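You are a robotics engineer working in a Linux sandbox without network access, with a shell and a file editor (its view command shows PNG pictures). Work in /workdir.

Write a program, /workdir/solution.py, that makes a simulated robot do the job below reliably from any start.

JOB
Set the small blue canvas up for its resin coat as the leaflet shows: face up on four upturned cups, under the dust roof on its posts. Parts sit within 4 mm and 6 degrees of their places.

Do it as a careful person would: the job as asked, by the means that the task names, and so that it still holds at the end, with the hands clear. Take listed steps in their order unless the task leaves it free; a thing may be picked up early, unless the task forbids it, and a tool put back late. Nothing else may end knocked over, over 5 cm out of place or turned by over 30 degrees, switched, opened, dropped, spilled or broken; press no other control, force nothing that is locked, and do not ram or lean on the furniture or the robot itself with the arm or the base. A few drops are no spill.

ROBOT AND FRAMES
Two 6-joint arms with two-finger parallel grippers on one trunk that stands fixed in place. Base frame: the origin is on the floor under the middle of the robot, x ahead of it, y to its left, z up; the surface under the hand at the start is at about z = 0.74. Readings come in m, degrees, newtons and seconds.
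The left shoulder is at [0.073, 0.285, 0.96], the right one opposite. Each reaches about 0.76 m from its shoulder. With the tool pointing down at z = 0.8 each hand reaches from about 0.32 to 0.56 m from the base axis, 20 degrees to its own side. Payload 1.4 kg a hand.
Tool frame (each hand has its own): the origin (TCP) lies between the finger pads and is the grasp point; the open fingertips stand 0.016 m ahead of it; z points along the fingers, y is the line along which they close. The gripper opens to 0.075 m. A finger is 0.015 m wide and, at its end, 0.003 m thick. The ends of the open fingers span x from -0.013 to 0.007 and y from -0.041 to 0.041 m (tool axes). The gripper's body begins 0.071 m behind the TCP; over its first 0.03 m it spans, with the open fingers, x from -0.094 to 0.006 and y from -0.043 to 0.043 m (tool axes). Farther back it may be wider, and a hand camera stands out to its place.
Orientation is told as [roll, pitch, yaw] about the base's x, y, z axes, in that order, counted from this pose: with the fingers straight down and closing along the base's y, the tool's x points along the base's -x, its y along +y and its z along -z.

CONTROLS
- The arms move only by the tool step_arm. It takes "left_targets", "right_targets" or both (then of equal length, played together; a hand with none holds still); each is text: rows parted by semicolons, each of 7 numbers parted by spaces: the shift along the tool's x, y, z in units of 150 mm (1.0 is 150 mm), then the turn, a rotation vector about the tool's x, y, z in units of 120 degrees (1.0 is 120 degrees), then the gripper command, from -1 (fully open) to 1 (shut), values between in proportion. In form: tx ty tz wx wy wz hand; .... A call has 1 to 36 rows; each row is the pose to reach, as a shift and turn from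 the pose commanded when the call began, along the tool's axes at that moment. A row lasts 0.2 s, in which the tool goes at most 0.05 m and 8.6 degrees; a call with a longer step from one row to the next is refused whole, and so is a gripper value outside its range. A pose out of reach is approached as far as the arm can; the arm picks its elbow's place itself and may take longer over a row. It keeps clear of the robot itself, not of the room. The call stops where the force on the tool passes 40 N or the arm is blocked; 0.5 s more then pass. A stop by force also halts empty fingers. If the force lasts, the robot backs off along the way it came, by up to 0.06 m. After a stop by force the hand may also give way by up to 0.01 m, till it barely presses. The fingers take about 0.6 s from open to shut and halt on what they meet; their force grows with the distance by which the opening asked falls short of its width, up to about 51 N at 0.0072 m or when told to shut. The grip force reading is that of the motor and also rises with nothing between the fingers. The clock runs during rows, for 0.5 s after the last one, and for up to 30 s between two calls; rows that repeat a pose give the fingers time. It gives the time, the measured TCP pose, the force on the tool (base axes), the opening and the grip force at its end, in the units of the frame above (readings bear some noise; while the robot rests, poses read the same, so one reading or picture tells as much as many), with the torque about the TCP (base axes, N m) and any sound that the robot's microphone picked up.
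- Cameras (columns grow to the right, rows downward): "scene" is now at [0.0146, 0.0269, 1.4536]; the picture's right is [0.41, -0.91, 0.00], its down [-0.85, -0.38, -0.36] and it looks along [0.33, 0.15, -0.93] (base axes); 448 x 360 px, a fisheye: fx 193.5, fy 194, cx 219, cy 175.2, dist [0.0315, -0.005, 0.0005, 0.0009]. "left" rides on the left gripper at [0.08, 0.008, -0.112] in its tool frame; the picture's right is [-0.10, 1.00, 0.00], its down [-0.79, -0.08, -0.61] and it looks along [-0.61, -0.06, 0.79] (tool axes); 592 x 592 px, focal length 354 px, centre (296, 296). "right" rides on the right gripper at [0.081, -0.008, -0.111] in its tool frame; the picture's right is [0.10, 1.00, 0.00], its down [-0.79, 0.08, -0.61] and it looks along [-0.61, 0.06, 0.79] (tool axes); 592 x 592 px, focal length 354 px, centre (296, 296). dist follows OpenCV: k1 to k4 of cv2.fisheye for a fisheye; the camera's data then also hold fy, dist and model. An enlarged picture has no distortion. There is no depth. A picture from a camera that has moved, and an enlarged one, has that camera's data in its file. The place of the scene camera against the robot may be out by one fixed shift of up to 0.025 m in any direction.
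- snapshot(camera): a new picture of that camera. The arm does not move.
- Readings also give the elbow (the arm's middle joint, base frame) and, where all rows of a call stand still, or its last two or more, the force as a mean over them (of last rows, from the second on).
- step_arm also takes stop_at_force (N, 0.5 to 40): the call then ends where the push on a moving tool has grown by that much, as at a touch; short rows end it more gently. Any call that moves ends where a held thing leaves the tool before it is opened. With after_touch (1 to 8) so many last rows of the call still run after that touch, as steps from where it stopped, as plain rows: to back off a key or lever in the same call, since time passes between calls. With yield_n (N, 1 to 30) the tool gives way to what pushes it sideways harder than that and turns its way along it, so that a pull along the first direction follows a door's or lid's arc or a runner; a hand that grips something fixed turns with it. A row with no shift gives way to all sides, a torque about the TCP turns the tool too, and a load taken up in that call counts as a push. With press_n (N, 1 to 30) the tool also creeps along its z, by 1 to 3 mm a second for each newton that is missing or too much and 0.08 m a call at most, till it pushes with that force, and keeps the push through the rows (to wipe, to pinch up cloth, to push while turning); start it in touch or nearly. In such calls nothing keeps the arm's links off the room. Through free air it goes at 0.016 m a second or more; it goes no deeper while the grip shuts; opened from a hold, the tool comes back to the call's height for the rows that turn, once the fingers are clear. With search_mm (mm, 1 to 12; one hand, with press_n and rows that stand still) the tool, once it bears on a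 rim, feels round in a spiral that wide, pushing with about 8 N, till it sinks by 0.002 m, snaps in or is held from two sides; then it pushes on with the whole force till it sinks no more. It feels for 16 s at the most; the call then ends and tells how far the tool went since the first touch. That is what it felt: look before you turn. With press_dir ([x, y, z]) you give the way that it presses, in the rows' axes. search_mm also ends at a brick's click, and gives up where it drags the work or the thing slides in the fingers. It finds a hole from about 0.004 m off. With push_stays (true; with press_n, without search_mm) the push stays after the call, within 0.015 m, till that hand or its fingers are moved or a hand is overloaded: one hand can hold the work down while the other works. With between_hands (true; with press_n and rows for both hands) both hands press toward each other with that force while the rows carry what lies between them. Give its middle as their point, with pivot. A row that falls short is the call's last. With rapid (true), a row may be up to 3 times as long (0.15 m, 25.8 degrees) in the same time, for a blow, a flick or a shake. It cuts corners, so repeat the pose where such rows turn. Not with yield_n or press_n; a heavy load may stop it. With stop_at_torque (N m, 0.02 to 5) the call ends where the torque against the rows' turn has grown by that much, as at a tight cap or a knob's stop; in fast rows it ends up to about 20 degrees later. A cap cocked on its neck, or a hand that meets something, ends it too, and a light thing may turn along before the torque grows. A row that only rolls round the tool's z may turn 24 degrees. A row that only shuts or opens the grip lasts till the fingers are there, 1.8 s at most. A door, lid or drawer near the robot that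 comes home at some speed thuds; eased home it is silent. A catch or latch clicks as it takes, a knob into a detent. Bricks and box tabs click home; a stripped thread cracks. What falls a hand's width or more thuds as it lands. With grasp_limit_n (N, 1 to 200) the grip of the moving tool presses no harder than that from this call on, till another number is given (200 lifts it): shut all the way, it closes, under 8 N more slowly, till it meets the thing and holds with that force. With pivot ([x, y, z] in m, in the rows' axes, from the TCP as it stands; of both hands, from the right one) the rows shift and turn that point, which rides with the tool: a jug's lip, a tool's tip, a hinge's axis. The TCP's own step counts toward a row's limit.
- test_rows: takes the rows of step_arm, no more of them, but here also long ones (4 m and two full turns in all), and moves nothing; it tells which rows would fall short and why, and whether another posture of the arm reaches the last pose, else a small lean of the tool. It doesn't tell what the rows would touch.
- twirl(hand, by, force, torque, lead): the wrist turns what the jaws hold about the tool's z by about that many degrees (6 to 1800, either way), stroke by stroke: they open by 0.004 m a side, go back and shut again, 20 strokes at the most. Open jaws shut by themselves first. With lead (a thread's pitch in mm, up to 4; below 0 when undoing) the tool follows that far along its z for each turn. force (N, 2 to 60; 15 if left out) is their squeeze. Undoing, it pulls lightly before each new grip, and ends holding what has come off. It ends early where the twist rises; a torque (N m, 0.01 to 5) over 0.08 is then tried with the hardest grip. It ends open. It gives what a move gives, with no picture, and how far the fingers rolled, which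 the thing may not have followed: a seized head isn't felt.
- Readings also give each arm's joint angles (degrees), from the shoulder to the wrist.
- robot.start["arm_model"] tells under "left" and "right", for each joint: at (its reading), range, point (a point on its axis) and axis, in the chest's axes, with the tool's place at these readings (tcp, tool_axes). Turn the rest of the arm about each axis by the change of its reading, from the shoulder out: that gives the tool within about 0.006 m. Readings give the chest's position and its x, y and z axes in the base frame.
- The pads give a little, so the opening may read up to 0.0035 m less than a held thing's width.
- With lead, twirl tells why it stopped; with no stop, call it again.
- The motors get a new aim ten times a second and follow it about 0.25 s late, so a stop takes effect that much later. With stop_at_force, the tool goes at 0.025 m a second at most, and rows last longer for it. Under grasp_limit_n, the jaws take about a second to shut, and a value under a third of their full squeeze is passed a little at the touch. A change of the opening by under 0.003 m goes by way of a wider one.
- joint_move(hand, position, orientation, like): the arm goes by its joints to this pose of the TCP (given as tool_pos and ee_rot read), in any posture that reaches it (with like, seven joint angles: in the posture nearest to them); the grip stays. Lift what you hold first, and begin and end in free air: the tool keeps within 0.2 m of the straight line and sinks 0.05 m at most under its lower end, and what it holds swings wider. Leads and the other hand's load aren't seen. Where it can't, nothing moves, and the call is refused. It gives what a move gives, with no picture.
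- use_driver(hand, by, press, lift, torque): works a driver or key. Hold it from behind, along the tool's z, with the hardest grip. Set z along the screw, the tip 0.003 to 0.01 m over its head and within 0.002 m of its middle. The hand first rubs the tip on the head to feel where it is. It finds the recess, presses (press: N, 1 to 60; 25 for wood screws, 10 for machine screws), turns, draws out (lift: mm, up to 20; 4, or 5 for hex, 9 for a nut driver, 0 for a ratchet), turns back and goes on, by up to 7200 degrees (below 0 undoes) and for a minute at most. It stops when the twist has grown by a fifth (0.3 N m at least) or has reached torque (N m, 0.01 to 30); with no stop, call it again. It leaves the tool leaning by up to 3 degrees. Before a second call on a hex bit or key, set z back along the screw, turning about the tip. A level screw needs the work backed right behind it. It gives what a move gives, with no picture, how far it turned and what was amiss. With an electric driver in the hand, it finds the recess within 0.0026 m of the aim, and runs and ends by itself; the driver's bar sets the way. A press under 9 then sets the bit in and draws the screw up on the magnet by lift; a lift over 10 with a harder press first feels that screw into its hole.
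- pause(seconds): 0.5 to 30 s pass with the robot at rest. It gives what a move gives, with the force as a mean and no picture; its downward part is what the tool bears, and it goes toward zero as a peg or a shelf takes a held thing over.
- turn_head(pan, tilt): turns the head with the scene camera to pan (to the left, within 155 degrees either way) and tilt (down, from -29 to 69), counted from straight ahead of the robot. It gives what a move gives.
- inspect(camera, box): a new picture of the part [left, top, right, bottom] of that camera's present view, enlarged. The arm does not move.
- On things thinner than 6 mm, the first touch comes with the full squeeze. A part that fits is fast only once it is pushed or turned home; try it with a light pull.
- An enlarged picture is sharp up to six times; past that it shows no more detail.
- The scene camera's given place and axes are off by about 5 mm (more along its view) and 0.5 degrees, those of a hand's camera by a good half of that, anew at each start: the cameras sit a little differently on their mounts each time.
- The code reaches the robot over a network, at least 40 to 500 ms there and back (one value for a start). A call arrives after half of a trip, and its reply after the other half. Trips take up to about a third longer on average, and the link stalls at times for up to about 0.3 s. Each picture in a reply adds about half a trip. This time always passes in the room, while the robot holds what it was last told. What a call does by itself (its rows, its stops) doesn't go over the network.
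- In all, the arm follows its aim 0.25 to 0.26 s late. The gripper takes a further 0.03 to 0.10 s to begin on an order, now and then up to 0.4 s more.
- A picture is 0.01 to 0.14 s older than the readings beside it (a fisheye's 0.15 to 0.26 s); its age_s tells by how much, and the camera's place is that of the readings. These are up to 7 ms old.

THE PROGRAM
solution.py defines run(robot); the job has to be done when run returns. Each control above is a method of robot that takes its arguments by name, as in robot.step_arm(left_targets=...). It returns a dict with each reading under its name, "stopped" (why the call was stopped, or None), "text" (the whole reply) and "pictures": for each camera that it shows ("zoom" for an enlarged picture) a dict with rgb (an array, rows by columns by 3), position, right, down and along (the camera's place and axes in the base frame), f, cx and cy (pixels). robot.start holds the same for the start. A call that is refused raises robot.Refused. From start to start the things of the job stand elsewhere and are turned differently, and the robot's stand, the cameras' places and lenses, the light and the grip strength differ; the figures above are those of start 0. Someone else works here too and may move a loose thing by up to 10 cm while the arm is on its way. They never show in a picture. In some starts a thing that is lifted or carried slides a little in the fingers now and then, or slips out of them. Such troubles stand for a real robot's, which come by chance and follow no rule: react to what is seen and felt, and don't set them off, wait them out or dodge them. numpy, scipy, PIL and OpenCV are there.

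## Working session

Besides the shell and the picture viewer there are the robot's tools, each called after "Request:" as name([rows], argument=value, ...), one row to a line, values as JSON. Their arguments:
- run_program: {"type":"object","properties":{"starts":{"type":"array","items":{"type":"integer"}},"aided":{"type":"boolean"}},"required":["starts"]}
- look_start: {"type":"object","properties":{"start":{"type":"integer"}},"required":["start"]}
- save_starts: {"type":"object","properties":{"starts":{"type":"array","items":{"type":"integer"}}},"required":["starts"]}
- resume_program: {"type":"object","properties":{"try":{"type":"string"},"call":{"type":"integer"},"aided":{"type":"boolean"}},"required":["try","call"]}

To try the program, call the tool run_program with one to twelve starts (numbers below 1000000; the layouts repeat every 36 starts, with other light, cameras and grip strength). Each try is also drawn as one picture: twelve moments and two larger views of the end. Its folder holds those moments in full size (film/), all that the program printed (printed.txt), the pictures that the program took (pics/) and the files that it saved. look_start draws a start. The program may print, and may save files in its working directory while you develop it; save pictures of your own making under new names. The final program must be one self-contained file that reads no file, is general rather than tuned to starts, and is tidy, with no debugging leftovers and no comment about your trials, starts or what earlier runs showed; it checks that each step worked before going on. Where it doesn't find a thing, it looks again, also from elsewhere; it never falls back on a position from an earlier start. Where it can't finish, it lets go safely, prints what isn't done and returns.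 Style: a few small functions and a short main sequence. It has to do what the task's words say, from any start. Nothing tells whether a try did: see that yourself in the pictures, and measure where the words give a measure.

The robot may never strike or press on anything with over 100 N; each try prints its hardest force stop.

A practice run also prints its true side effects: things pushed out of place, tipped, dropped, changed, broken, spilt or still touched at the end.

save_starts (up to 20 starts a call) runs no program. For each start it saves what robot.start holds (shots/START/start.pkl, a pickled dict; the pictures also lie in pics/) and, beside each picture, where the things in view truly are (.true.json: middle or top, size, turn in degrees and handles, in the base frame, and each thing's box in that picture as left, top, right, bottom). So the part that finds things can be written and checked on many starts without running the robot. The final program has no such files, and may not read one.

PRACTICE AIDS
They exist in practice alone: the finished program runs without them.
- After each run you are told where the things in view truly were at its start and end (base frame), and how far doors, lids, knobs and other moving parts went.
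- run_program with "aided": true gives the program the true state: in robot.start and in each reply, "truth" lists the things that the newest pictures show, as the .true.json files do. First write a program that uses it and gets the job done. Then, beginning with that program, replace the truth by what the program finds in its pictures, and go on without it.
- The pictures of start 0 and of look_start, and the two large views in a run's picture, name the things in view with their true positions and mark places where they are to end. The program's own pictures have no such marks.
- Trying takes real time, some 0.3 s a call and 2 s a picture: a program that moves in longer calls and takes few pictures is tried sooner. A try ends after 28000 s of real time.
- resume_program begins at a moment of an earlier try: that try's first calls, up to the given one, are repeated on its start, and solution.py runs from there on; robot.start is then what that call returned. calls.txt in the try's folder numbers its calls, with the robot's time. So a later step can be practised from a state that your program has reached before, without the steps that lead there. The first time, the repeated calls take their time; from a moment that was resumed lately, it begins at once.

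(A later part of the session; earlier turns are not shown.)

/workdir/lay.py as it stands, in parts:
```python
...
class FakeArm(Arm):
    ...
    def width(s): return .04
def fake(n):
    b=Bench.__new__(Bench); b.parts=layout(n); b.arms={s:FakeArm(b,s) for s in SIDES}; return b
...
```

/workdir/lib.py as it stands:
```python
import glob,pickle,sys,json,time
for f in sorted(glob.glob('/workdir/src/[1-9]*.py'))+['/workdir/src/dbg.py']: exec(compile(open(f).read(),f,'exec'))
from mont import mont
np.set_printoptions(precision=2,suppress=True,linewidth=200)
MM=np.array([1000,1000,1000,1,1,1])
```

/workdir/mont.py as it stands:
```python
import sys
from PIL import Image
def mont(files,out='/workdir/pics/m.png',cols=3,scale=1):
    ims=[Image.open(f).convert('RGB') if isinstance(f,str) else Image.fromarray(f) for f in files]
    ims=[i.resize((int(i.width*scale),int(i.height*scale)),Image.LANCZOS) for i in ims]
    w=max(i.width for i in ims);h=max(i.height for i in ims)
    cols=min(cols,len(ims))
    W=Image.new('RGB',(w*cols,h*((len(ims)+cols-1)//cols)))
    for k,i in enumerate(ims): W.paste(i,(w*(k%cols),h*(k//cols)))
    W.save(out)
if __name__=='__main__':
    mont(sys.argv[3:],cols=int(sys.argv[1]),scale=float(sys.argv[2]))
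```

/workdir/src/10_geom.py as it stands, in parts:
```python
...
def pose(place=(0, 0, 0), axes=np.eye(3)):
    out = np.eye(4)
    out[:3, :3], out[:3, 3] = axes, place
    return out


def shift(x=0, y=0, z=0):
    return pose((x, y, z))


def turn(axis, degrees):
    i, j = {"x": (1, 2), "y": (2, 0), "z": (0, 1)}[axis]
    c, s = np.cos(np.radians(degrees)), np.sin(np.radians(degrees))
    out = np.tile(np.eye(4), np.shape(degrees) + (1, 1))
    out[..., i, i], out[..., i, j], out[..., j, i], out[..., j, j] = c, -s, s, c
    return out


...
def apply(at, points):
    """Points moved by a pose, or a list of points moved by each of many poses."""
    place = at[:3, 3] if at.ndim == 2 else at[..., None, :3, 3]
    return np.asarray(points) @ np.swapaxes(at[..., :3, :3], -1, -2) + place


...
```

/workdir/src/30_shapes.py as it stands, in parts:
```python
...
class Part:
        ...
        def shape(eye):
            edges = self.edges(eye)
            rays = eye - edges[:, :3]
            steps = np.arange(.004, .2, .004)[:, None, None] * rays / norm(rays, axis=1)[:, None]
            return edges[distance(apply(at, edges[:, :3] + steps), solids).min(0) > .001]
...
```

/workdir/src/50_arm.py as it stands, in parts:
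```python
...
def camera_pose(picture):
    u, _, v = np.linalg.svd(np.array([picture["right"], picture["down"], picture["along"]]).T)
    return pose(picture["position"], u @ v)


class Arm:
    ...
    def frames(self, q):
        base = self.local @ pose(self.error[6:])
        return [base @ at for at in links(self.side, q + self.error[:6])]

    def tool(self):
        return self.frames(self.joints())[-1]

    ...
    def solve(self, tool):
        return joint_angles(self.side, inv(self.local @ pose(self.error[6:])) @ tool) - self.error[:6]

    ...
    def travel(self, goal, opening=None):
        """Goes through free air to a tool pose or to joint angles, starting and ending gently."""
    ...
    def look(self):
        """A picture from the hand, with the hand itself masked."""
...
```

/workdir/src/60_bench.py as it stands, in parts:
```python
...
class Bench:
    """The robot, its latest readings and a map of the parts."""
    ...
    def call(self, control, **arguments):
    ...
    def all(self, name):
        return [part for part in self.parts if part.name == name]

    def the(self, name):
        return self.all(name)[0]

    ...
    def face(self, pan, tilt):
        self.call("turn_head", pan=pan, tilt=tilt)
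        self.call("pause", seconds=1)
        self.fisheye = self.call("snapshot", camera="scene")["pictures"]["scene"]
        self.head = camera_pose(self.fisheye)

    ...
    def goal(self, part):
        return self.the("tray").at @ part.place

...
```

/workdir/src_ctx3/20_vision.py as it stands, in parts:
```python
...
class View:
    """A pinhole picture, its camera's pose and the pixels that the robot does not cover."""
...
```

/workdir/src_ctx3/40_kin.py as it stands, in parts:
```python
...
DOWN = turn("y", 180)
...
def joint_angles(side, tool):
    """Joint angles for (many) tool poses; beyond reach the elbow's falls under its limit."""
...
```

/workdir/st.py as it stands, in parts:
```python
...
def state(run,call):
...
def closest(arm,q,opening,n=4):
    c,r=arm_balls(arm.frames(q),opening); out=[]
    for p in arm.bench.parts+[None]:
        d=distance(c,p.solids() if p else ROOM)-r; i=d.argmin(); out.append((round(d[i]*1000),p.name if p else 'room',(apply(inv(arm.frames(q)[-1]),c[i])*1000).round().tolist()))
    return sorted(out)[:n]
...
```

```bash
cd /workdir && cat src/70_handle.py; cat ev.sh lg.sh mkresume.py st.py build.sh
```

```text
# ---------------------------------------------------------------- picking up

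# name: heights of the pinch, opening on the way, grip force, width when held, lift that frees it
GRIPS = {"cup": ([.033], .07, 10, .044, .025), "post": ([.07, .084, .098], .036, 60, .012, .045),
         "roof": ([.042], .06, 60, .028, .03), "canvas": ([], FULL_OPEN, 20, CANVAS_THICK, .03)}
OUTSIDE = shift(z=-.034)  # from a finger under the canvas to one clear of it
SHORT = .009  # laid this far short of its place, the canvas's far edge comes down on the cups' flat tops


def easiest(bench, way, part):
    """The arm that does something with the least strain, calibrated, and how it does it."""
    strain, arm, *how = min(((strain, arm, *how) for arm in bench.arms.values() for strain, *how in [way(arm, part)]),
                            key=lambda option: option[0])
    if not arm.calibrated:
        arm.calibrate()
        return easiest(bench, way, part)
    log('   easiest', arm.side, round(strain, 1))
    if strain > 60:
        raise Trouble(f"no arm gets at the {part.name}")
    return arm, *how


def top_pinch(arm, part):
    """The easiest pinch from above: its strain, the tool's pose on the part, and the turn to give its place."""
    heights, opening, _, _, lift = GRIPS[part.name]
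    tilts, sides = np.arange(-10, 66, 5)[:, None], np.arange(-180, 180, 6)
    unlike, options = wrap(sides[:, None] - sides, part.period or 6) != 0, []
    for height in heights:
        grasps = shift(z=height) @ turn("z", sides) @ turn("y", -tilts) @ DOWN @ inv(PINCH)
        here, there = (arm.strain(np.array([at, shift(z=lift) @ at])[:, None, None] @ grasps, opening, part).max(0)
                       for at in (part.at, arm.bench.goal(part)))
        strain = here[:, :, None] + there[:, None] + 1e3 * unlike + (tilts[..., None] / 30) ** 2 + 20 * height
        t, i, j = np.unravel_index(strain.argmin(), strain.shape)
        options.append((strain.min(), grasps[t, i], turn("z", sides[j] - sides[i])))
    return min(options, key=lambda option: option[0])


def take(arm, part, hold):
    """Shuts the fingers on a part and lifts it free."""
    _, _, force, width, lift = GRIPS[part.name]
    part.touched = arm.bench.the("tray").touched = True
    arm.grip(0, force, 8)
    if abs(arm.width() - width) > .006:
        raise Trouble(f"the fingers missed the {part.name}")
    arm.held, arm.taken, arm.hold = part, hold, hold
    arm.step((0, 0, lift), settle=2)


def pick_from_above(bench, part):
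    arm, grasp, turned = easiest(bench, top_pinch, part)
    part.place = part.place @ turned
    arm.travel(part.at @ grasp @ shift(z=-.07), GRIPS[part.name][1])
    arm.register(part, .007)
    arm.glide(part.at @ grasp @ shift(z=-.03), settle=8)
    arm.register(part, .002)
    arm.glide(part.at @ grasp)
    take(arm, part, inv(arm.tool()) @ part.at)


def tipping(at, pitch):
    """Openings, and the canvas's poses as if held, as a pitched hand shuts on its edge and so tips it up."""
    def hinge(x, degrees):
        return shift(x) @ turn("y", degrees) @ shift(-x)
    pivot = .05 if at[2, 3] < TABLE + .04 else CANVAS_HALF  # the block's far edge, or its own on the cups
    rows = np.arange(20)
    tipped = np.interp(rows, [0, 12, 19], [-3.7, min(pitch, 8), pitch])
    askew = np.radians(pitch - tipped)
    snug = (CANVAS_THICK + .02 * np.sin(askew)) / np.cos(askew) - .005
    openings = snug + (FULL_OPEN - snug) * np.maximum(1 - rows / 12, 0)
    raised = np.array([shift(z=max(opening - CANVAS_THICK, 0) / 2) for opening in openings])
    return openings, at @ hinge(pivot, tipped) @ hinge(-CANVAS_HALF, pitch - tipped) @ raised


def edge_ways(arm, at, grasps, short=0):
    """For each pinch on the canvas lying there, or that far short of it: its strain, the best side and pitch."""
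    ways = [(at @ turn("z", side) @ shift(-short), pitch) for side in range(0, 360, 90) for pitch in range(6, 30, 2)]
    strain, canvas = [], arm.bench.the("canvas")
    for way in ways:
        under, shut = tipping(*way)[1][[0, -1], None] @ grasps
        tools = np.array([under @ OUTSIDE, under, shut])
        strain.append(arm.strain(tools, FULL_OPEN, canvas, .5).max(0) + (way[1] / 13) ** 3)
    return np.min(strain, 0), [ways[i] for i in np.argmin(strain, 0)]


def edge_pinch(arm, canvas):
    """The easiest pinch on the canvas's edge: its strain, the tool's pose on the canvas, the side and pitch."""
    slants, rolls = np.array(list(itertools.product(range(-40, 41, 5), (90, -90)))).T
    grasps = (shift(.012 - CANVAS_HALF, 0, CANVAS_THICK / 2) @ turn("z", slants) @ turn("y", 90)
              @ turn("z", rolls) @ inv(PINCH))
    here, ways = edge_ways(arm, canvas.at, grasps)
    strain = here + edge_ways(arm, arm.bench.goal(canvas), grasps, SHORT)[0] + (slants / 25) ** 2
    return strain.min(), grasps[strain.argmin()], ways[strain.argmin()]


def pick_by_edge(bench, canvas):
    """Slips a finger under the canvas and pinches its edge, with the hand as flat as the arm allows."""
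    arm, grasp, way = easiest(bench, edge_pinch, canvas)
    openings, poses = tipping(*way)
    tools = poses @ grasp
    log('   way', round(yaw(way[0])), way[1], 'slant', round(np.degrees(np.arctan2(grasp[1, 2], grasp[0, 2]))))
    arm.travel(shift(z=.025) @ tools[0] @ OUTSIDE, FULL_OPEN)
    fit = bench.refit(canvas)
    if not fit.hidden and (fit.share < .5 or apart(fit.at, canvas.at) > .003):
        raise Trouble("the canvas is not where it was")
    arm.glide(tools[0] @ OUTSIDE, settle=12)
    lead = arm.lead()
    arm.glide(lead @ tools[0], .005, 10)
    canvas.touched = True
    arm.glide(lead @ tools, settle=4, opening=openings)
    take(arm, canvas, inv(grasp))


# ---------------------------------------------------------------- putting in place

SLIDE = [.002, .001, .003, 1, 2.5, 1]  # how a held part may lie off, in the tool's axes


def feel(arm):
    """Looks how the held part lies in the fingers and over the tray, from the hand and from the head."""
    part, bench, tray = arm.held, arm.bench, arm.bench.the("tray")
    view, doubt = arm.register(tray, needed=False)
    guess = arm.tool() @ arm.taken
    if part.name != "canvas":
        near = Fit([view], part.unhidden(guess, bench.parts), guess, about(inv(arm.taken) @ PINCH, SLIDE))
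        if near.share < .4:
            raise Trouble(f"the {part.name} is not to be seen in the fingers")
        part.at = guess = near.at
    view = bench.look(np.vstack([part.corners(guess), apply(bench.goal(part), np.c_[CORNERS * .03, [0] * 4])]))
    seen = bench.fit(view, tray, tray.at, NEARBY)
    if seen.share > .45:
        view.at = tray.at @ inv(seen.at) @ view.at
    elif not seen.hidden:
        raise Trouble("the tray is not where it was")
    if part.period:
        fit = bench.fit(view, part, guess, [.005, .005, 0, .7, .7, 4])
    else:
        fit = Fit([view], part.unhidden(guess, bench.parts), guess,
                  np.c_[near.spread, about(inv(guess) @ tray.at, 1) @ doubt])
    part.at = fit.at if fit.share > .45 else guess
    arm.hold = inv(arm.tool()) @ part.at


def align(arm, target, tolerance):
    """Brings the held part to the target by sight; returns what is left of its offset."""
    arm.travel(shift(z=.025) @ target @ inv(arm.hold))
    feel(arm)
    arm.glide(target @ inv(arm.hold), .005, 16)
    for attempt in range(6):
        feel(arm)
        miss = (arm.held.at - target)[:3, 3]
        log('   miss', miss * 1000)
        if attempt == 5 or (norm(miss[:2]) < tolerance and abs(miss[2]) < .004):
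            return miss
        arm.step(-.8 * miss)


def withdraw(arm, way):
    """Shifts the tool that way, as far as the arm reaches."""
    poses = line(arm.aimed(), shift(*way) @ arm.aimed(), 10)
    poses = poses[np.minimum.accumulate(arm.slack(arm.solve(poses))) > -3]
    if len(poses):
        arm.glide(poses, settle=2)


def release(arm, opening):
    arm.held = None
    arm.grip(opening)
    withdraw(arm, -.05 * arm.tool()[:3, 2])


def set_down(arm, part):
    above = np.array([0, 0, .012 + SKIRT * (part.name == "roof")])
    miss = align(arm, shift(*above) @ arm.bench.goal(part), .002)
    arm.step(-above - .7 * miss, .002, 8)
    log('sunk to', brief(part.at))
    release(arm, GRIPS[part.name][1])


def plant(arm, post):
    """Lowers a post into its socket; where it meets the rim, looks how far off it is and tries anew."""
    goal = arm.bench.goal(post)
    mouth = shift(z=SOCKET_TOP - FLOOR) @ goal
    miss = .6 * align(arm, shift(z=.007) @ mouth, .0012)
    for _ in range(4):
        arm.step(-miss - [0, 0, .003], settle=0)
        arm.step((0, 0, -.012), .001, 8)
        view = arm.register(arm.bench.the("tray"), .002, needed=False)[0]
        post.at = arm.tool() @ arm.hold
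        miss = (post.at - mouth)[:3, 3]
        log('   foot', miss * 1000)
        if miss[2] < -.0045:
            break
        guess = shift(z=-miss[2]) @ post.at
        fit = Fit([view], post.unhidden(shift(z=.001) @ guess, arm.bench.parts), guess, [.002, .002, 0, 1, 1, 0])
        miss = (fit.at - mouth)[:3, 3] * (fit.share > .5)
        log('   rim', miss * 1000)
        arm.step((0, 0, .015), settle=0)
    else:
        raise Trouble("a post does not enter its socket")
    arm.step((0, 0, goal[2, 3] - post.at[2, 3]), .002, 8)
    log('sunk to', brief(post.at))
    release(arm, GRIPS["post"][1])


def lay(arm, canvas):
    """Rests the canvas's far edge on the cups, a little short of its place, and lets the near edge down."""
    way = edge_ways(arm, arm.bench.goal(canvas), inv(arm.hold)[None], SHORT)[1][0]
    log('   lay', round(yaw(way[0])), way[1])
    openings, poses = tipping(*way)
    miss = align(arm, shift(z=.012) @ poses[-1], .003)
    tools, lead = poses[::-1] @ inv(arm.hold), arm.lead()
    arm.glide(lead @ tools[0], .002, 6)
    arm.held = None
    arm.glide(line(lead, pose(), len(tools)) @ tools, settle=10, opening=openings[::-1])
    arm.bench.refit(canvas, way[0], ROUGHLY)
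    arm.glide(arm.lead() @ tools[-1], settle=6)
    arm.glide(arm.aimed() @ OUTSIDE, .004, 4)


def edge_push(arm, canvas):
    """The easiest push of both fingertips on the edge that is farthest out: its strain, last pose and direction."""
    goal = arm.bench.goal(canvas)
    side = min(goal @ turn("z", np.arange(0, 360, 90)), key=lambda at: (inv(at) @ canvas.at)[0, 3])
    way = max(-apply(inv(side), canvas.corners())[:, 0].min() - CANVAS_HALF, 0) + .008
    finger = np.vstack([np.linspace(FINGER[i], FINGER[i + 1], 20) for i in (0, 3, 4)]) * [1, 0, 1]
    tilts, rolls = np.array([(tilt, 0) for tilt in range(30, 75, 5)] + [(tilt, 180) for tilt in range(-30, 60, 5)]).T
    ends = side @ turn("y", -tilts) @ DOWN @ turn("z", rolls)
    x, _, z = np.moveaxis(apply(inv(side) @ ends, finger), -1, 0)
    z -= z.min(1, keepdims=True)
    front = np.where(z < .012, x, -1)
    tips = apply(inv(side) @ ends, finger)[..., 2].min(1)
    ends[:, :3, 3] = apply(side, np.c_[-CANVAS_HALF - front.max(1), 0 * tips, .006 - tips])
    overhang = np.maximum(np.where(rolls, 5, 45) - tilts, 0)
    strain = (arm.strain(np.array([ends, shift(*-way * side[:3, 0]) @ ends]), FULL_OPEN, canvas, .7).max(0)
              + (overhang / 20) ** 2)
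    return strain.min(), ends[strain.argmin()], side[:3, 0], way


def nudge(bench, canvas):
    """Slides the canvas on the cups, watched from the head, until it is square and in place that way."""
    arm, end, along, way = easiest(bench, edge_push, canvas)
    start = shift(*-way * along) @ end
    log('   push', along, round(way * 1000), 'tool z', end[:3, 2], 'x', end[:3, 0])
    arm.travel(shift(z=.035) @ start, FULL_OPEN)
    arm.register(bench.the("tray"), needed=False)
    canvas.touched = bench.the("tray").touched = True
    arm.glide(start, .005, 8)
    for _ in range(4):
        arm.step((way - .0015) * along, .0015, 10)
        fit = bench.refit(canvas, shift(*along * ((bench.goal(canvas) - canvas.at)[:3, 3] @ along)) @ canvas.at)
        way = (bench.goal(canvas) - fit.at)[:3, 3] @ along + .001
        log('   left', round(way * 1000 - 1, 1))
        if fit.share < .5 or way < .002:
            break
    canvas.at = fit.at
    arm.step(-.008 * along, settle=0)
    withdraw(arm, (0, 0, .03))
#!/bin/bash
# ev.sh run [from] : events only
sed -n "/${2:-.}/,\$p" /workdir/runs/$1/log.txt | grep -v learn | grep "==\|TROUBLE\|STOPPED\|SOUND\| miss \| foot \| rim \| left \| push \| way \| lay \|easiest" | sed 's/  */ /g; s/\[ /[/g; s/ yaw [-0-9.]* lean [0-9.]*//g' | awk '{ if ($3=="==") printf "\n%s", $0; else { c=$1; $1="";$2=""; if ($0 ~ /TROUBLE|STOPPED|SOUND/) printf " @%s", c; printf "%s;", substr($0,2,110)} }'; echo
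#!/bin/bash
# lg.sh run from-pattern [exclude]
sed -n "/$2/,\$p" /workdir/runs/$1/log.txt | grep -v "${3:-pick/\|take/\|park/\|plant/enter\|release/}" | sed 's/  */ /g' | cut -c1-170
"""mkresume.py RUN CALL [snippet]: solution.py that resumes after CALL with the state just before call CALL+1."""
import sys,pickle,base64,subprocess
run,call=sys.argv[1],int(sys.argv[2])
with open(f'runs/{run}/states.pkl','rb') as f:
    while True:
        try: n,st=pickle.load(f)
        except EOFError: break
        if n==call+1: break
body=open(sys.argv[3]).read() if len(sys.argv)>3 else 'def run(robot):\n    work(*restore(robot))\n'
open('/tmp/res.py','w').write(f"STATE={base64.b64encode(pickle.dumps(st))!r}\nCALL0={call}\n"+body)
subprocess.run(['./build.sh','src/dev.py','/tmp/res.py'])
from lay import *
def state(run,call):
    with open(f'/workdir/runs/{run}/states.pkl','rb') as f:
        while True:
            n,st=pickle.load(f)
            if n==call+1: break
    b=Bench.__new__(Bench); b.head=st['head']; b.parts=[]; b.arms={}
    for d in st['parts']: b.parts.append(Part(d['name'])); vars(b.parts[-1]).update(d)
    for s,d in st['arms'].items():
        a=b.arms[s]=FakeArm(b,s); vars(a).update(d); a.held=None if d['held'] is None else b.parts[d['held']]
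    return b
def closest(arm,q,opening,n=4):
    c,r=arm_balls(arm.frames(q),opening); out=[]
    for p in arm.bench.parts+[None]:
        d=distance(c,p.solids() if p else ROOM)-r; i=d.argmin(); out.append((round(d[i]*1000),p.name if p else 'room',(apply(inv(arm.frames(q)[-1]),c[i])*1000).round().tolist()))
    return sorted(out)[:n]
log=lambda *a:None
#!/bin/bash
# build.sh [extra files appended]
cd /workdir; cat src/[1-9]*.py "$@" > solution.py; python3 -m py_compile solution.py
```

```bash
cd /workdir && tail -20 solution.py | cut -c1-220; cp -r src src_ctx4
```

```text
Bench.survey = _survey
def restore(robot):
    import base64
    st = pickle.loads(base64.b64decode(STATE)); b = Bench.__new__(Bench); b.robot = robot; b.now = robot.pause(seconds=.5); _S['call'] = CALL0 + 1
    b.head, b.fisheye, b.parts, b.arms = st['head'], {**st['fisheye'], 'rgb': np.zeros((360, 448, 3))}, [], {}
    for d in st['parts']:
        b.parts.append(Part(d['name'])); vars(b.parts[-1]).update(d)
    for s, d in st['arms'].items():
        a = b.arms[s] = Arm.__new__(Arm); vars(a).update(d); a.bench = b; a.held = None if d['held'] is None else b.parts[d['held']]
    _S['bench'] = b
    return b, [(p, pick, put) for name, _, _, pick, put in STEPS for p in sorted(b.all(name), key=lambda p: -apart(b.goal(p), links('right', np.zeros(6))[0]))]
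STATE=b'gASVYhoAAAAAAAB9lCiMBGhlYWSUjBZudW1weS5fY29yZS5tdWx0aWFycmF5lIwMX3JlY29uc3RydWN0lJOUjAVudW1weZSMB25kYXJyYXmUk5RLAIWUQwFilIeUUpQoSwFLBEsEhpRoBYwFZHR5cGWUk5SMAmY4lImIh5RSlChLA4wBPJROTk5K/////0r/////SwB0lGKJQ4CDZJuQ
CALL0=151
def run(robot):
    b, _ = restore(robot)
    r = robot.snapshot(camera='right')
    a = b.arms['left']
    a.travel(shift(.40,-.08,.80) @ turn('z',-62) @ turn('y',-50) @ DOWN)
    r = robot.snapshot(camera='left')
    robot.inspect(camera='left', box=[170,130,470,430])
```

Request:
resume_program(try="028_start16", call=151, aided=true)

```text
start 16: the program ran to its end; ended at 326 s after 5 calls; force stops 0; side effects: coat tray is still touched; picture: runs/029_start16/film.png
truly, at the start (base frame, m): drip tray middle [0.492, -0.29, 0.753], turned -92.0 degrees; riser cup middle [0.329, -0.199, 0.762], turned 176.0 degrees; riser cup middle [0.363, -0.479, 0.762], turned 98.0 degrees; riser cup middle [0.36, -0.638, 0.762], turned -93.0 degrees; riser cup middle [0.332, -0.323, 0.762], turned 100.0 degrees; small blue canvas middle [0.526, -0.54, 0.784], turned -101.0 degrees; roof post middle [0.433, -0.681, 0.804], turned -86.0 degrees; roof post middle [0.476, -0.678, 0.804], turned -86.0 degrees; roof post middle [0.52, -0.675, 0.804], turned -86.0 degrees; roof post middle [0.564, -0.671, 0.804], turned -86.0 degrees; dust roof middle [0.464, -0.014, 0.766], turned 168.0 degrees; red tape gun middle [0.495, 0.239, 0.769], turned 10.0 degrees; canvas block middle [0.526, -0.54, 0.757], turned -101.0 degrees
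truly, at the end (base frame, m): drip tray middle [0.497, -0.288, 0.753], turned -90.0 degrees; riser cup middle [0.447, -0.238, 0.766], turned 171.0 degrees; riser cup middle [0.548, -0.338, 0.766], turned 122.0 degrees; riser cup middle [0.548, -0.237, 0.766], turned -42.0 degrees; riser cup middle [0.447, -0.338, 0.766], turned 100.0 degrees; small blue canvas middle [0.492, -0.289, 0.798], turned -90.0 degrees; roof post middle [0.52, -0.675, 0.804], turned -86.0 degrees; roof post middle [0.564, -0.671, 0.804], turned -86.0 degrees; dust roof middle [0.464, -0.014, 0.766], turned 168.0 degrees; canvas block middle [0.526, -0.54, 0.757], turned -101.0 degrees; coating leaflet middle [0.736, -0.241, 0.873], turned -89.0 degrees; red tape gun middle [0.495, 0.239, 0.769], turned 10.0 degrees
truly, parts that move: brown carton back bottom flap turns from 90 (shut) to 0 (open) degrees: 0 at the start, 0 to 0 on the way, 0 at the end; brown carton front bottom flap turns from 90 (shut) to 0 (open) degrees: 0 at the start, 0 to 0 on the way, 0 at the end; brown carton left bottom flap turns from 90 (shut) to 0 (open) degrees: 0 at the start, 0 to 0 on the way, 0 at the end; brown carton back wall turns from 90 (shut) to 0 (open) degrees: 178 at the start, 178 to 178 on the way, 178 at the end
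```

```bash
cd /workdir && ls runs/029_start16/pics; python3 mont.py 3 1 $(ls runs/029_start16/pics/*.png | tail -3)
```

```text
185_right.json
185_right.png
188_left.json
188_left.png
189_zoom.json
189_zoom.png
```

View /workdir/pics/m.png

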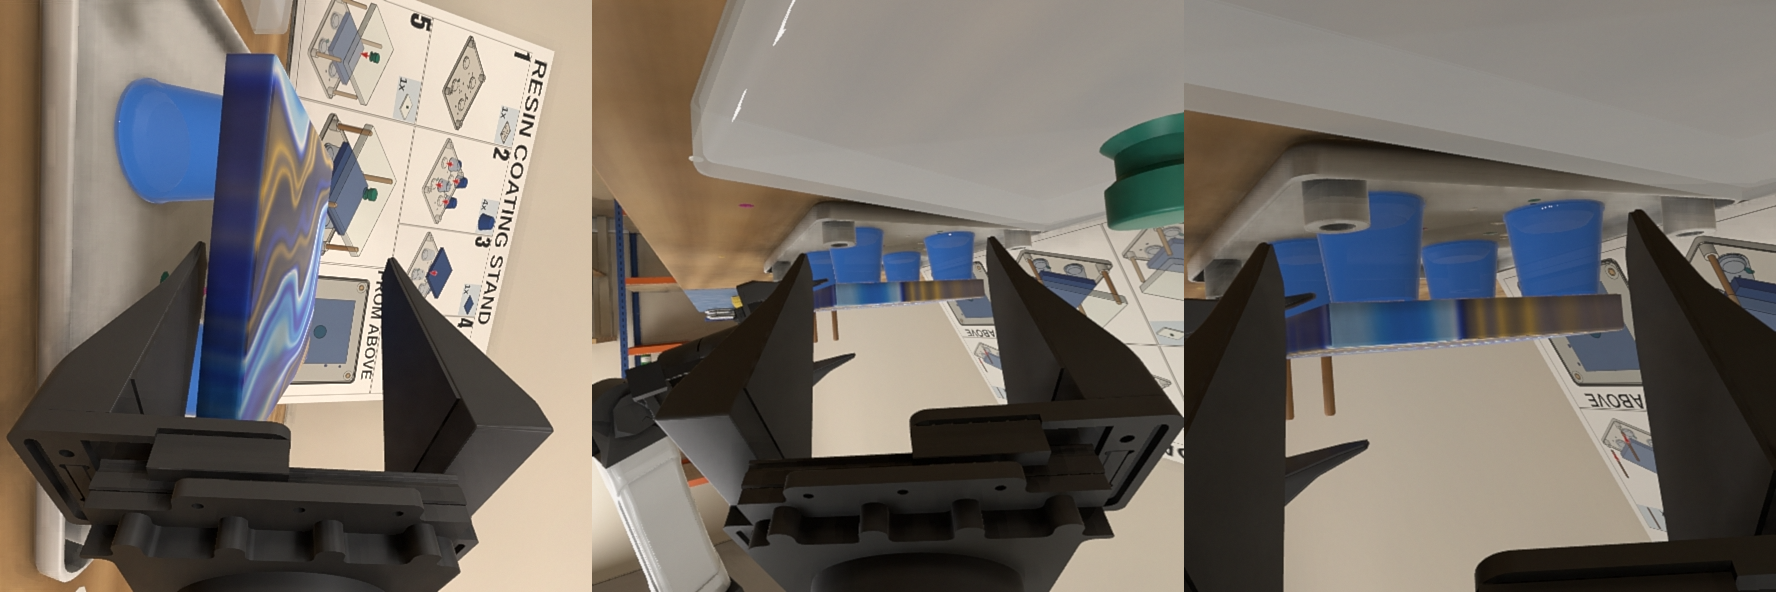

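```bash
cd /workdir && cat lay.py | head -50; cat > /tmp/t.py <<'E'
import sys; sys.path.insert(0,'/workdir')
from st import *
b=state('028_start16',151); a=b.arms['right']
M=a.mount
def ray(u,v): return M[:3,:3]@np.array([(u-296)/354,(v-296)/354,1])
import json
j=json.load(open('/workdir/runs/029_start16/pics/185_right.json')); print(j)
f=j['f']
def ray(u,v): return M[:3,:3]@np.array([(u-j['cx'])/f,(v-j['cy'])/f,1])
def tri(p,q):
    o=M[:3,3]; m=np.array([1,-1,1]); r1=ray(*p); r2=ray(*q)*m; o2=o*m
    t=np.linalg.lstsq(np.c_[r1,-r2],o2-o,rcond=None)[0]; return (o+r1*t[0])*1000,(o2+r2*t[1])*1000
print(tri((8,437),(553,431)))
print(tri((202,242),(391,258)))
print(tri((150,300),(440,312)))
T=a.frames(a.aim)[-1]; print(T)
tr=b.the('tray')
for s in (1,-1):
  for p in [(9,s*(37.5+32),-70),(9,s*(37.5+26),-50),(-20,s*(37.5+32),-70),(-94,s*43,-71),(-94,s*43,-100)]:
    print(p,(apply(inv(tr.at)@T,np.array(p)/1000)*1000).round(1))
E
python3 /tmp/t.py; ./lg.sh 028_start16 "== canvas" | grep -n "lay\|align" | head -30
```

```text
from lib import *
def truth(n):
    out=[]
    for f in glob.glob(f'/workdir/shots/{n}/pics/*.true.json'):
        d=json.load(open(f)); d=d if isinstance(d,list) else d.get('things',d.get('truth'))
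        out+=d
    for run in sorted(glob.glob('/workdir/runs/*_start*')):
        if int(run.split('start')[1])%36==n and glob.glob(run+'/truth0.pkl'): out+=pickle.load(open(run+'/truth0.pkl','rb')); break
    u=[]
    for t in out:
        if not any(x['name']==t['name'] and norm(np.subtract(x['centre'],t['centre']))<.01 for x in u): u.append(t)
    return u
def layout(n):
    P=[]
    for t in truth(n):
        nm=t['name'].split()[-1]
        if t['name'] in('drip tray','riser cup','small blue canvas','dust roof','roof post','coating leaflet'):
            z=TABLE+{'canvas':BLOCK_TOP,'post':FLOOR}.get(nm,0)
            P.append(Part(nm,shift(*t['centre'][:2],z)@turn('z',t['yaw'] if nm not in('cup','post') else 0)))
    g=lambda nm:[p for p in P if p.name==nm]
    if g('canvas'): P.append(Part('block',g('canvas')[0].at@shift(z=-BLOCK_TOP)))
    if len(g('post'))==4: P.append(Part('holder',shift(*np.mean([p.at[:2,3] for p in g('post')],0),TABLE)@turn('z',90)))
    return P
class FakeArm(Arm):
    def __init__(s,b,side):
        s.bench,s.side=b,side; s.error=np.zeros(9); s.local=pose(); s.held=None; s.rest=s.aim=np.array([75.*SIDES[side],-2,100,74,0,0])
    def joints(s): return s.aim
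    def width(s): return .04
def fake(n):
    b=Bench.__new__(Bench); b.parts=layout(n); b.arms={s:FakeArm(b,s) for s in SIDES}; return b
if __name__=='__main__':
    for n in range(24):
        b=fake(n); f=lambda p:f"({p.at[0,3]*100:.0f},{p.at[1,3]*100:.0f}"+(f"|{yaw(p.at):.0f})" if p.period else ")")
        print(n,*[nm[:4]+''.join(f(p) for p in b.all(nm)) for nm in('tray','canvas','holder','roof','leaflet','cup')])
{'position': [0.291, -0.2695, 0.8456], 'right': [0.1863, 0.1625, 0.9689], 'down': [-0.1362, -0.9724, 0.1893], 'along': [0.973, -0.1673, -0.159], 'f': 354.5, 'cx': 296.0, 'cy': 296.0, 'age_s': 0.097}
(array([ 19.68, -50.37, -77.46]), array([ 20.96, -47.54, -71.4 ]))
(array([  4.76, -39.01,  17.02]), array([  4.78, -39.01,  17.03]))
(array([  6.92, -46.12, -24.33]), array([  9.16, -45.51, -22.18]))
[[-0.44  0.36  0.82  0.45]
 [ 0.88 -0.    0.48 -0.29]
 [ 0.17  0.93 -0.32  0.8 ]
 [ 0.    0.    0.    1.  ]]
(9, 69.5, -70) [-25.  104.5 152.4]
(9, 63.5, -50) [-15.1  90.5 140.5]
(-20, 69.5, -70) [-50.1  91.  147.4]
(-94, 43, -71) [-115.1   66.9  110.3]
(-94, 43, -100) [-129.5   90.4  119.5]
(9, -69.5, -70) [-26.2 154.8  22.8]
(9, -63.5, -50) [-16.2 136.5  22.1]
(-20, -69.5, -70) [-51.4 141.3  17.8]
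(-94, -43, -71) [-115.9   98.1   30.1]
(-94, -43, -100) [-130.3  121.5   39.3]
10:[138 289s] lay -1 22
11:[139 293s] align/travel r n10 [ 449.9 -291.6 882.5] lag [-1.8 -0.6 -6.7] q [-24 21 153 -55 49 -76] w 15.0 g 17.0 F [2.5, -0.7, -4.2]
13:[141 293s] fit79 align/feel tray sh 0.84 n 139 [ 518.3 -291.3 740. ] yaw 88.7 lean 0.0 d [ 0.1 -0. 0. ] T [492, -289, 753] -92.0 0 E [ 0.1 -0. 0. ]
14:[141 293s] fit80 align/feel canvas sh 0.75 n 145 [ 511. -294.1 844.7] yaw -1.7 lean 24.0 d [-1.3 -1.6 0. ] T [488, -292, 854] -91.0 23 E [ 0.4 -0.2 -1.1]
15:[142 299s] align/glide r n21 [ 450.2 -288.3 856.4] lag [-2.5 0.8 -7.2] q [-23 28 154 -63 48 -76] w 15.0 g 16.6 F [1.2, -0.5, -0.2]
17:[144 299s] fit82 align/feel tray sh 0.82 n 200 [ 518.2 -291.4 740. ] yaw 88.6 lean 0.0 d [ 0. -0.1 0. ] T [492, -289, 753] -92.0 0 E [ 0. -0.1 0. ]
18:[144 299s] fit83 align/feel canvas sh 0.66 n 128 [ 511.6 -289.9 820.1] yaw -1.5 lean 24.1 d [-0.9 -1.5 0. ] T [489, -288, 829] -91.0 23 E [ 0.2 0.3 -0.7]
22:[147 304s] fit85 align/feel tray sh 0.84 n 179 [ 518.3 -291.4 740. ] yaw 88.6 lean 0.0 d [ 0.1 -0.1 0. ] T [492, -289, 753] -92.0 0 E [ 0.1 -0.1 0. ]
23:[147 304s] fit86 align/feel canvas sh 0.70 n 135 [ 513.9 -290.3 827.6] yaw -1.5 lean 24.1 d [-1.2 -1.6 0. ] T [491, -288, 837] -91.0 23 E [ 0.4 -0.1 -1.1]
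25:[148 309s] lay/glide r n13 [ 451.4 -288.9 851.6] lag [-3.7 0.7 -6.8] q [-23 31 153 -66 48 -77] w 15.0 g 16.0 F [-0.3, 0.8, -1.9]
26:[149 315s] lay/glide r n30 [ 455.7 -289.9 819.9] lag [ 3.2 -0.9 8.1] q [-23 45 151 -82 49 -76] w 74.7 g 0.0 F [-0.3, 0.9, 2.0]
27:[150 315s] fit87 lay/refit canvas sh 0.60 n 102 [ 515.3 -311.6 789. ] yaw -0.9 lean 0.0 d [ 6.2 -20.5 0. ] T [490, -290, 798] -91.0 0 E [ 2.2 -19.3 0. ]
28:[151 318s] lay/glide r n8 [ 455.9 -289.8 818.6] lag [ 6.7 -1.6 14.8] q [-23 47 151 -86 49 -76] w 74.7 g 0.0 F [-3.0, 0.3, 4.6]
29:[152 321s] lay/glide r n13 [ 421.2 -303.4 813.7] lag [-0.2 0.9 -0.9] q [-29 44 156 -78 54 -71] w 75.2 g 0.1 F [-1.3, 1.5, -1.2]
69:[195 403s] align/travel r n19 [ 590. -207.1 877.3] lag [ 2.2 -3.8 6.1] q [11 36 83 28 1 5] w 10.5 g 59.1 F [-2.4, -0.8, 0.6]
71:[196 403s] fit104 align/feel post sh 0.84 n 32 [ 598.4 -207.9 801.7] yaw 57.3 lean 1.5 d [ 0.6 0.8 -1.6] T [565, -208, 868] -29.0 2 E [ 6.7 2.7 -6.3]
72:[197 403s] fit105 align/feel tray sh 0.99 n 94 [ 507. -303.3 740. ] yaw 87.9 lean 0.0 d [ 0.7 -0.4 0. ] T [481, -301, 753] -93.0 0 E [ 0.7 -0.4 0. ]
73:[197 403s] fit106 align/feel post sh 0.58 n 21 [ 595.7 -209.1 805.3] yaw 57.5 lean 2.0 d [-2.7 -1.2 3.6] T [565, -208, 868] -29.0 2 E [ 3.3 1.1 -2.8]
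74:[198 409s] align/glide r n22 [ 589.6 -201.9 845.1] lag [-1.2 0.5 0.8] q [12 41 82 27 1 4] w 10.5 g 59.1 F [-1.6, -0.3, 0.0]
76:[199 409s] fit108 align/feel post sh 0.92 n 35 [ 596.2 -198.8 770. ] yaw 57.4 lean 1.2 d [ 0.2 0.5 -1.8] T [566, -199, 836] -29.0 1 E [ 5.9 3. -6. ]
77:[200 409s] fit109 align/feel tray sh 0.94 n 72 [ 506.8 -303.3 740. ] yaw 87.8 lean 0.0 d [ 0.5 -0.3 0. ] T [481, -301, 753] -93.0 0 E [ 0.5 -0.3 0. ]
78:[200 409s] fit110 align/feel post sh 0.68 n 25 [ 593.3 -199.9 773.5] yaw 57.5 lean 1.6 d [-2.9 -1.1 3.5] T [566, -199, 836] -29.0 1 E [ 3.4 2. -2.6]
82:[202 414s] fit112 align/feel post sh 0.79 n 30 [ 597.3 -200.3 769. ] yaw 57.4 lean 1.3 d [ 0.3 0.9 -1.8] T [567, -200, 835] -29.0 1 E [ 6.2 2.2 -6. ]
83:[203 414s] fit113 align/feel tray sh 0.94 n 72 [ 506.9 -303.2 740. ] yaw 87.8 lean 0.0 d [ 0.6 -0.3 0. ] T [481, -301, 753] -93.0 0 E [ 0.6 -0.3 0. ]
84:[203 414s] fit114 align/feel post sh 0.61 n 22 [ 592.4 -202.1 774.7] yaw 57.5 lean 3.1 d [-4.8 -1.9 5.7] T [567, -200, 835] -29.0 1 E [ 3.1 1.1 -0.4]
88:[205 419s] fit116 align/feel post sh 0.68 n 26 [ 601.5 -200. 766.7] yaw 57.3 lean 1.3 d [ 0.1 0.7 -1.4] T [571, -200, 832] -29.0 1 E [ 6.3 2.7 -5.3]
89:[206 419s] fit117 align/feel tray sh 0.91 n 75 [ 506.9 -303.3 740. ] yaw 87.8 lean 0.0 d [ 0.6 -0.3 0. ] T [481, -301, 753] -93.0 0 E [ 0.6 -0.3 0. ]
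90:[206 419s] fit118 align/feel post sh 0.64 n 23 [ 596.9 -201.8 772.1] yaw 57.4 lean 2.7 d [-4.6 -1.8 5.4] T [571, -200, 832] -29.0 1 E [ 3. 1.6 -0. ]
94:[208 424s] fit120 align/feel post sh 0.76 n 29 [ 600.2 -198.4 767.3] yaw 57.4 lean 1.2 d [ 0.4 0.8 -1.9] T [570, -198, 834] -29.0 1 E [ 5.9 2.3 -6.7]
95:[209 424s] fit121 align/feel tray sh 0.96 n 75 [ 506.9 -303.2 740. ] yaw 87.9 lean 0.0 d [ 0.6 -0.3 0. ] T [481, -301, 753] -93.0 0 E [ 0.6 -0.3 0. ]
```

```bash
cd /workdir && cat > /tmp/t.py <<'E'
import sys; sys.path.insert(0,'/workdir')
from st import *
import json
b=state('028_start16',151); a=b.arms['right']
j=json.load(open('/workdir/runs/029_start16/pics/185_right.json'))
st=pickle.load(open('/workdir/shots/16/start.pkl','rb')) if glob.glob('/workdir/shots/16/start.pkl') else None
ax=Rotation.from_euler('xyz',st['right_ee_rot'],degrees=True).as_matrix(); R0=pose(st['right_tool_pos'],ax)@DOWN
m=inv(R0)@camera_pose(st['pictures']['right'])
rd=camera_pose(j)@inv(m); q=joint_angles('right',rd)
np.set_printoptions(precision=2,suppress=True)
print('q',q,'aim',a.aim,'dq',q-a.aim,'err',a.error)
print([ (x['range']) for x in st['arm_model']['right']['joints']] if 'joints' in st['arm_model']['right'] else st['arm_model']['right'])
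T=a.frames(q)[-1]; tr=b.the('tray'); tr.at=shift(.005,.002)@tr.at@turn('z',2)
for c in b.all('cup'): c.at=b.goal(c)
for p in [(0,-39,14),(9,-(37.5+21),-70),(-94,-43,-71),(-81,-43,-84),(-7,-43,-84),(-94,-43,-100)]:
    print(p,(apply(inv(tr.at)@T,np.array(p)/1000)*1000).round(1))
print(closest(a,q,.075,6))
E
python3 /tmp/t.py
```

```text
q [-22.99  46.72 150.69 -85.55  49.38 -75.57] aim [-23.1   47.81 150.86 -81.71  48.62 -76.27] dq [ 0.11 -1.09 -0.17 -3.83  0.75  0.69] err [ 0.05  0.1   0.24  1.87  0.73 -0.96  0.03 -0.01  0.  ]
{'at': [-59.52, 2.02, 0.0, 93.48, 84.4, 89.96, -59.3], 'range': [[-148.0, 173.0], [-88.0, 118.0], [0.0, 0.0], [2.0, 175.0], [-88.0, 88.0], [2.0, 178.0], [-118.0, 118.0]], 'point': [[0.06, -0.3, -0.0409], [0.0702, -0.3172, 0.0], [0.0702, -0.3172, 0.0], [0.0749, -0.3252, 0.2638], [0.2015, -0.5403, 0.3001], [0.2216, -0.5745, 0.2262], [0.2016, -0.5405, 0.1908]], 'axis': [[0.0, 0.0, 1.0], [0.8618, 0.5073, 0.0], [0.0, 0.0, 0.0], [0.8618, 0.5073, 0.0], [0.8618, 0.5073, 0.0], [-0.5073, 0.8618, -0.0019], [0.0016, -0.0013, -1.0]], 'slides': [False, False, False, False, False, False, False], 'tcp': [0.1578, -0.5405, 0.0597], 'tool_axes': [[-1.0, 0.0037, -0.0016], [0.0037, 1.0, -0.0012], [0.0016, -0.0013, -1.0]]}
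(0, -39, 14) [ 5.5 66.2 37.7]
(9, -58.5, -70) [-26.8 146.5  41.9]
(-94, -43, -71) [-117.5   95.5   47.1]
(-81, -43, -84) [-112.1  112.4   51.7]
(-7, -43, -84) [-46.9 146.6  58.9]
(-94, -43, -100) [-131.1  119.9   54.7]
[(-10, 'canvas', [-9.0, 39.0, -8.0]), (11, 'cup', [-27.0, -43.0, -32.0]), (14, 'tray', [-88.0, -40.0, -66.0]), (22, 'cup', [-1.0, -39.0, 9.0]), (29, 'room', [-35.0, -50.0, -60.0]), (98, 'cup', [-1.0, -39.0, 9.0])]
```

```bash
cd /workdir && cat > /tmp/x.py <<'E'
def run(robot):
    b = Bench(robot)
    L, R = b.arms['left'], b.arms['right']
    for arm in b.arms.values(): arm.travel(arm.rest)
    b.face(-10, 58)
    out = []
    def shot():
        T = R.tool()
        v = b.look(apply(T, [[.03, .07, .03], [-.11, -.07, -.12], [.03, -.07, -.12], [-.11, .07, .03]]))
        out.append((v.rgb, v.at, v.f, v.centre, T, R.width()))
        v = L.look(); out.append((v.rgb, v.at, v.f, v.centre, T, R.width()))
    base = shift(.47, -.10, .98) @ turn('z', 60) @ turn('y', -80) @ DOWN @ shift(-.044)
    R.travel(base @ shift(.044))
    L.travel(shift(.52, .04, .93) @ turn('z', -95) @ turn('y', -100) @ DOWN)
    shot()
    for roll in (90, -90):
        R.travel(base @ turn('z', roll) @ shift(.044)); shot()
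    pickle.dump(out, open('hand.pkl', 'wb'))
E
./build.sh src/dev.py /tmp/x.py; python3 - <<'E'
import sys; sys.path.insert(0,'/workdir')
from lay import *
b=fake(0); L,R=b.arms['left'],b.arms['right']
base = shift(.47, -.10, .98) @ turn('z', 60) @ turn('y', -80) @ DOWN @ shift(-.044)
for r in (0,90,-90): print(R.solve(base@turn('z',r)@shift(.044)).round())
T=shift(.52, .04, .93) @ turn('z', -95) @ turn('y', -100) @ DOWN
print(L.solve(T).round(), apply(T,[.08,0,-.112]), T[:3,:3]@[-.61,0,.79])
E
```

```text
[ 11.   9. 131. -35.  48.  11.]
[ 11.   9. 131. -35.  48. -79.]
[ 11.   9. 131. -35.  48. 101.]
[ -11.   69.   79. -119.  -79.   60.] [0.53 0.14 0.83] [-0.06 -0.67  0.74]
```

```bash
cd /workdir && cat > /tmp/x.py <<'E'
def run(robot):
    b = Bench(robot)
    L, R = b.arms['left'], b.arms['right']
    for arm in b.arms.values(): arm.travel(arm.rest)
    b.face(-10, 58)
    out = []
    def shot():
        T = R.tool()
        b.call('pause', seconds=.5)
        v = b.look(apply(T, [[.03, .07, .03], [-.11, -.07, -.12], [.03, -.07, -.12], [-.11, .07, .03]]))
        out.append((v.rgb, v.at, v.f, v.centre, T, R.width()))
    base = shift(.36, .04, 1.02) @ turn('z', 90) @ turn('y', -90) @ DOWN @ shift(-.044)
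    for roll in (-50, -5, 40, 85):
        R.travel(base @ turn('z', roll) @ shift(.044)); shot()
    pickle.dump(out, open('hand.pkl', 'wb'))
E
./build.sh src/dev.py /tmp/x.py; python3 - <<'E'
import sys; sys.path.insert(0,'/workdir')
from lay import *
b=fake(0); L,R=b.arms['left'],b.arms['right']
base = shift(.36, .04, 1.02) @ turn('z', 90) @ turn('y', -90) @ DOWN @ shift(-.044)
for r in (-50,-5,40,85): print(R.solve(base@turn('z',r)@shift(.044)).round(), apply(inv(base@turn('z',r)@shift(.044)),[.03,0,1.45]).round(2))
E
```

```text
[ 30.  12. 130. -52.  60.  50.] [-0.54 -0.08 -0.04]
[ 30.  12. 130. -52.  60.   5.] [-0.46  0.3  -0.04]
[ 30.  12. 130. -52.  60. -40.] [-0.13  0.5  -0.04]
[ 30.  12. 130. -52.  60. -85.] [ 0.25  0.41 -0.04]
```

Request:
run_program(starts=[16], aided=true)

```text
start 16: the program ran to its end; ended at 33 s after 19 calls; force stops 0; side effects: none; picture: runs/030_start16/film.png
truly, at the start (base frame, m): drip tray middle [0.492, -0.29, 0.753], turned -92.0 degrees; riser cup middle [0.329, -0.199, 0.762], turned 176.0 degrees; riser cup middle [0.363, -0.479, 0.762], turned 98.0 degrees; riser cup middle [0.36, -0.638, 0.762], turned -93.0 degrees; riser cup middle [0.332, -0.323, 0.762], turned 100.0 degrees; small blue canvas middle [0.526, -0.54, 0.784], turned -101.0 degrees; roof post middle [0.433, -0.681, 0.804], turned -86.0 degrees; roof post middle [0.476, -0.678, 0.804], turned -86.0 degrees; roof post middle [0.52, -0.675, 0.804], turned -86.0 degrees; roof post middle [0.564, -0.671, 0.804], turned -86.0 degrees; dust roof middle [0.464, -0.014, 0.766], turned 168.0 degrees; red tape gun middle [0.495, 0.239, 0.769], turned 10.0 degrees; canvas block middle [0.526, -0.54, 0.757], turned -101.0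 degrees
truly, at the end (base frame, m): drip tray middle [0.492, -0.29, 0.753], turned -92.0 degrees; riser cup middle [0.329, -0.199, 0.762], turned 176.0 degrees; riser cup middle [0.332, -0.323, 0.762], turned 100.0 degrees; small blue canvas middle [0.526, -0.54, 0.784], turned -101.0 degrees; dust roof middle [0.464, -0.014, 0.766], turned 168.0 degrees; brown carton back bottom flap middle [0.372, 0.515, 0.751], turned to 0.0 degrees (shut 90.0, open 0.0); brown carton right bottom flap middle [0.376, 0.48, 0.744], turned to -0.0 degrees (shut 90.0, open 0.0); brown carton front bottom flap middle [0.372, 0.665, 0.742], turned to 0.0 degrees (shut 90.0, open 0.0); brown carton left bottom flap middle [0.376, 0.7, 0.748], turned to 0.0 degrees (shut 90.0, open 0.0); red tape gun middle [0.495, 0.239, 0.769], turned 10.0 degrees; brown carton back wall middle [0.461, 0.515, 0.751], turned to 178.0 degrees (shut 90.0, open 0.0); brown carton right wall middle [0.461, 0.48, 0.744], turned to 2.0 degrees (shut 90.0, open 0.0)
truly, parts that move: brown carton back bottom flap turns from 90 (shut) to 0 (open) degrees: 0 at the start, 0 to 0 on the way, 0 at the end; brown carton front bottom flap turns from 90 (shut) to 0 (open) degrees: 0 at the start, 0 to 0 on the way, 0 at the end; brown carton left bottom flap turns from 90 (shut) to 0 (open) degrees: 0 at the start, 0 to 0 on the way, 0 at the end; brown carton back wall turns from 90 (shut) to 0 (open) degrees: 178 at the start, 178 to 178 on the way, 178 at the end; brown carton right bottom flap turns from 90 (shut) to 0 (open) degrees: -0 at the start, -0 to -0 on the way, -0 at the end; brown carton right wall turns from 90 (shut) to 0 (open) degrees: 2 at the start, 2 to 2 on the way, 2 at the end
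```

```bash
cd /workdir && cat > h1.py <<'E'
from lay import *
out=pickle.load(open('/workdir/runs/030_start16/hand.pkl','rb')); ims=[]
for rgb,at,f,c,T,w in out:
    v=View(dict(rgb=rgb,f=f,cx=c[0]+.5,cy=c[1]+.5),at)
    im=np.ascontiguousarray(np.clip((rgb/255.)**.45*255,0,255).astype(np.uint8))
    print(im.shape,f)
    ims.append(cv2.resize(im,None,fx=600/im.shape[0],fy=600/im.shape[0],interpolation=cv2.INTER_CUBIC))
W=max(i.shape[1] for i in ims); ims=[np.pad(i,((0,0),(0,W-i.shape[1]),(0,0))) for i in ims]
cv2.imwrite('pics/m.png',np.vstack([np.hstack(ims[:2]),np.hstack(ims[2:])])[...,::-1])
E
python3 h1.py
```

```text
(448, 448, 3) 997.9
(448, 448, 3) 867.0
(448, 448, 3) 962.0
(448, 448, 3) 1018.5
```

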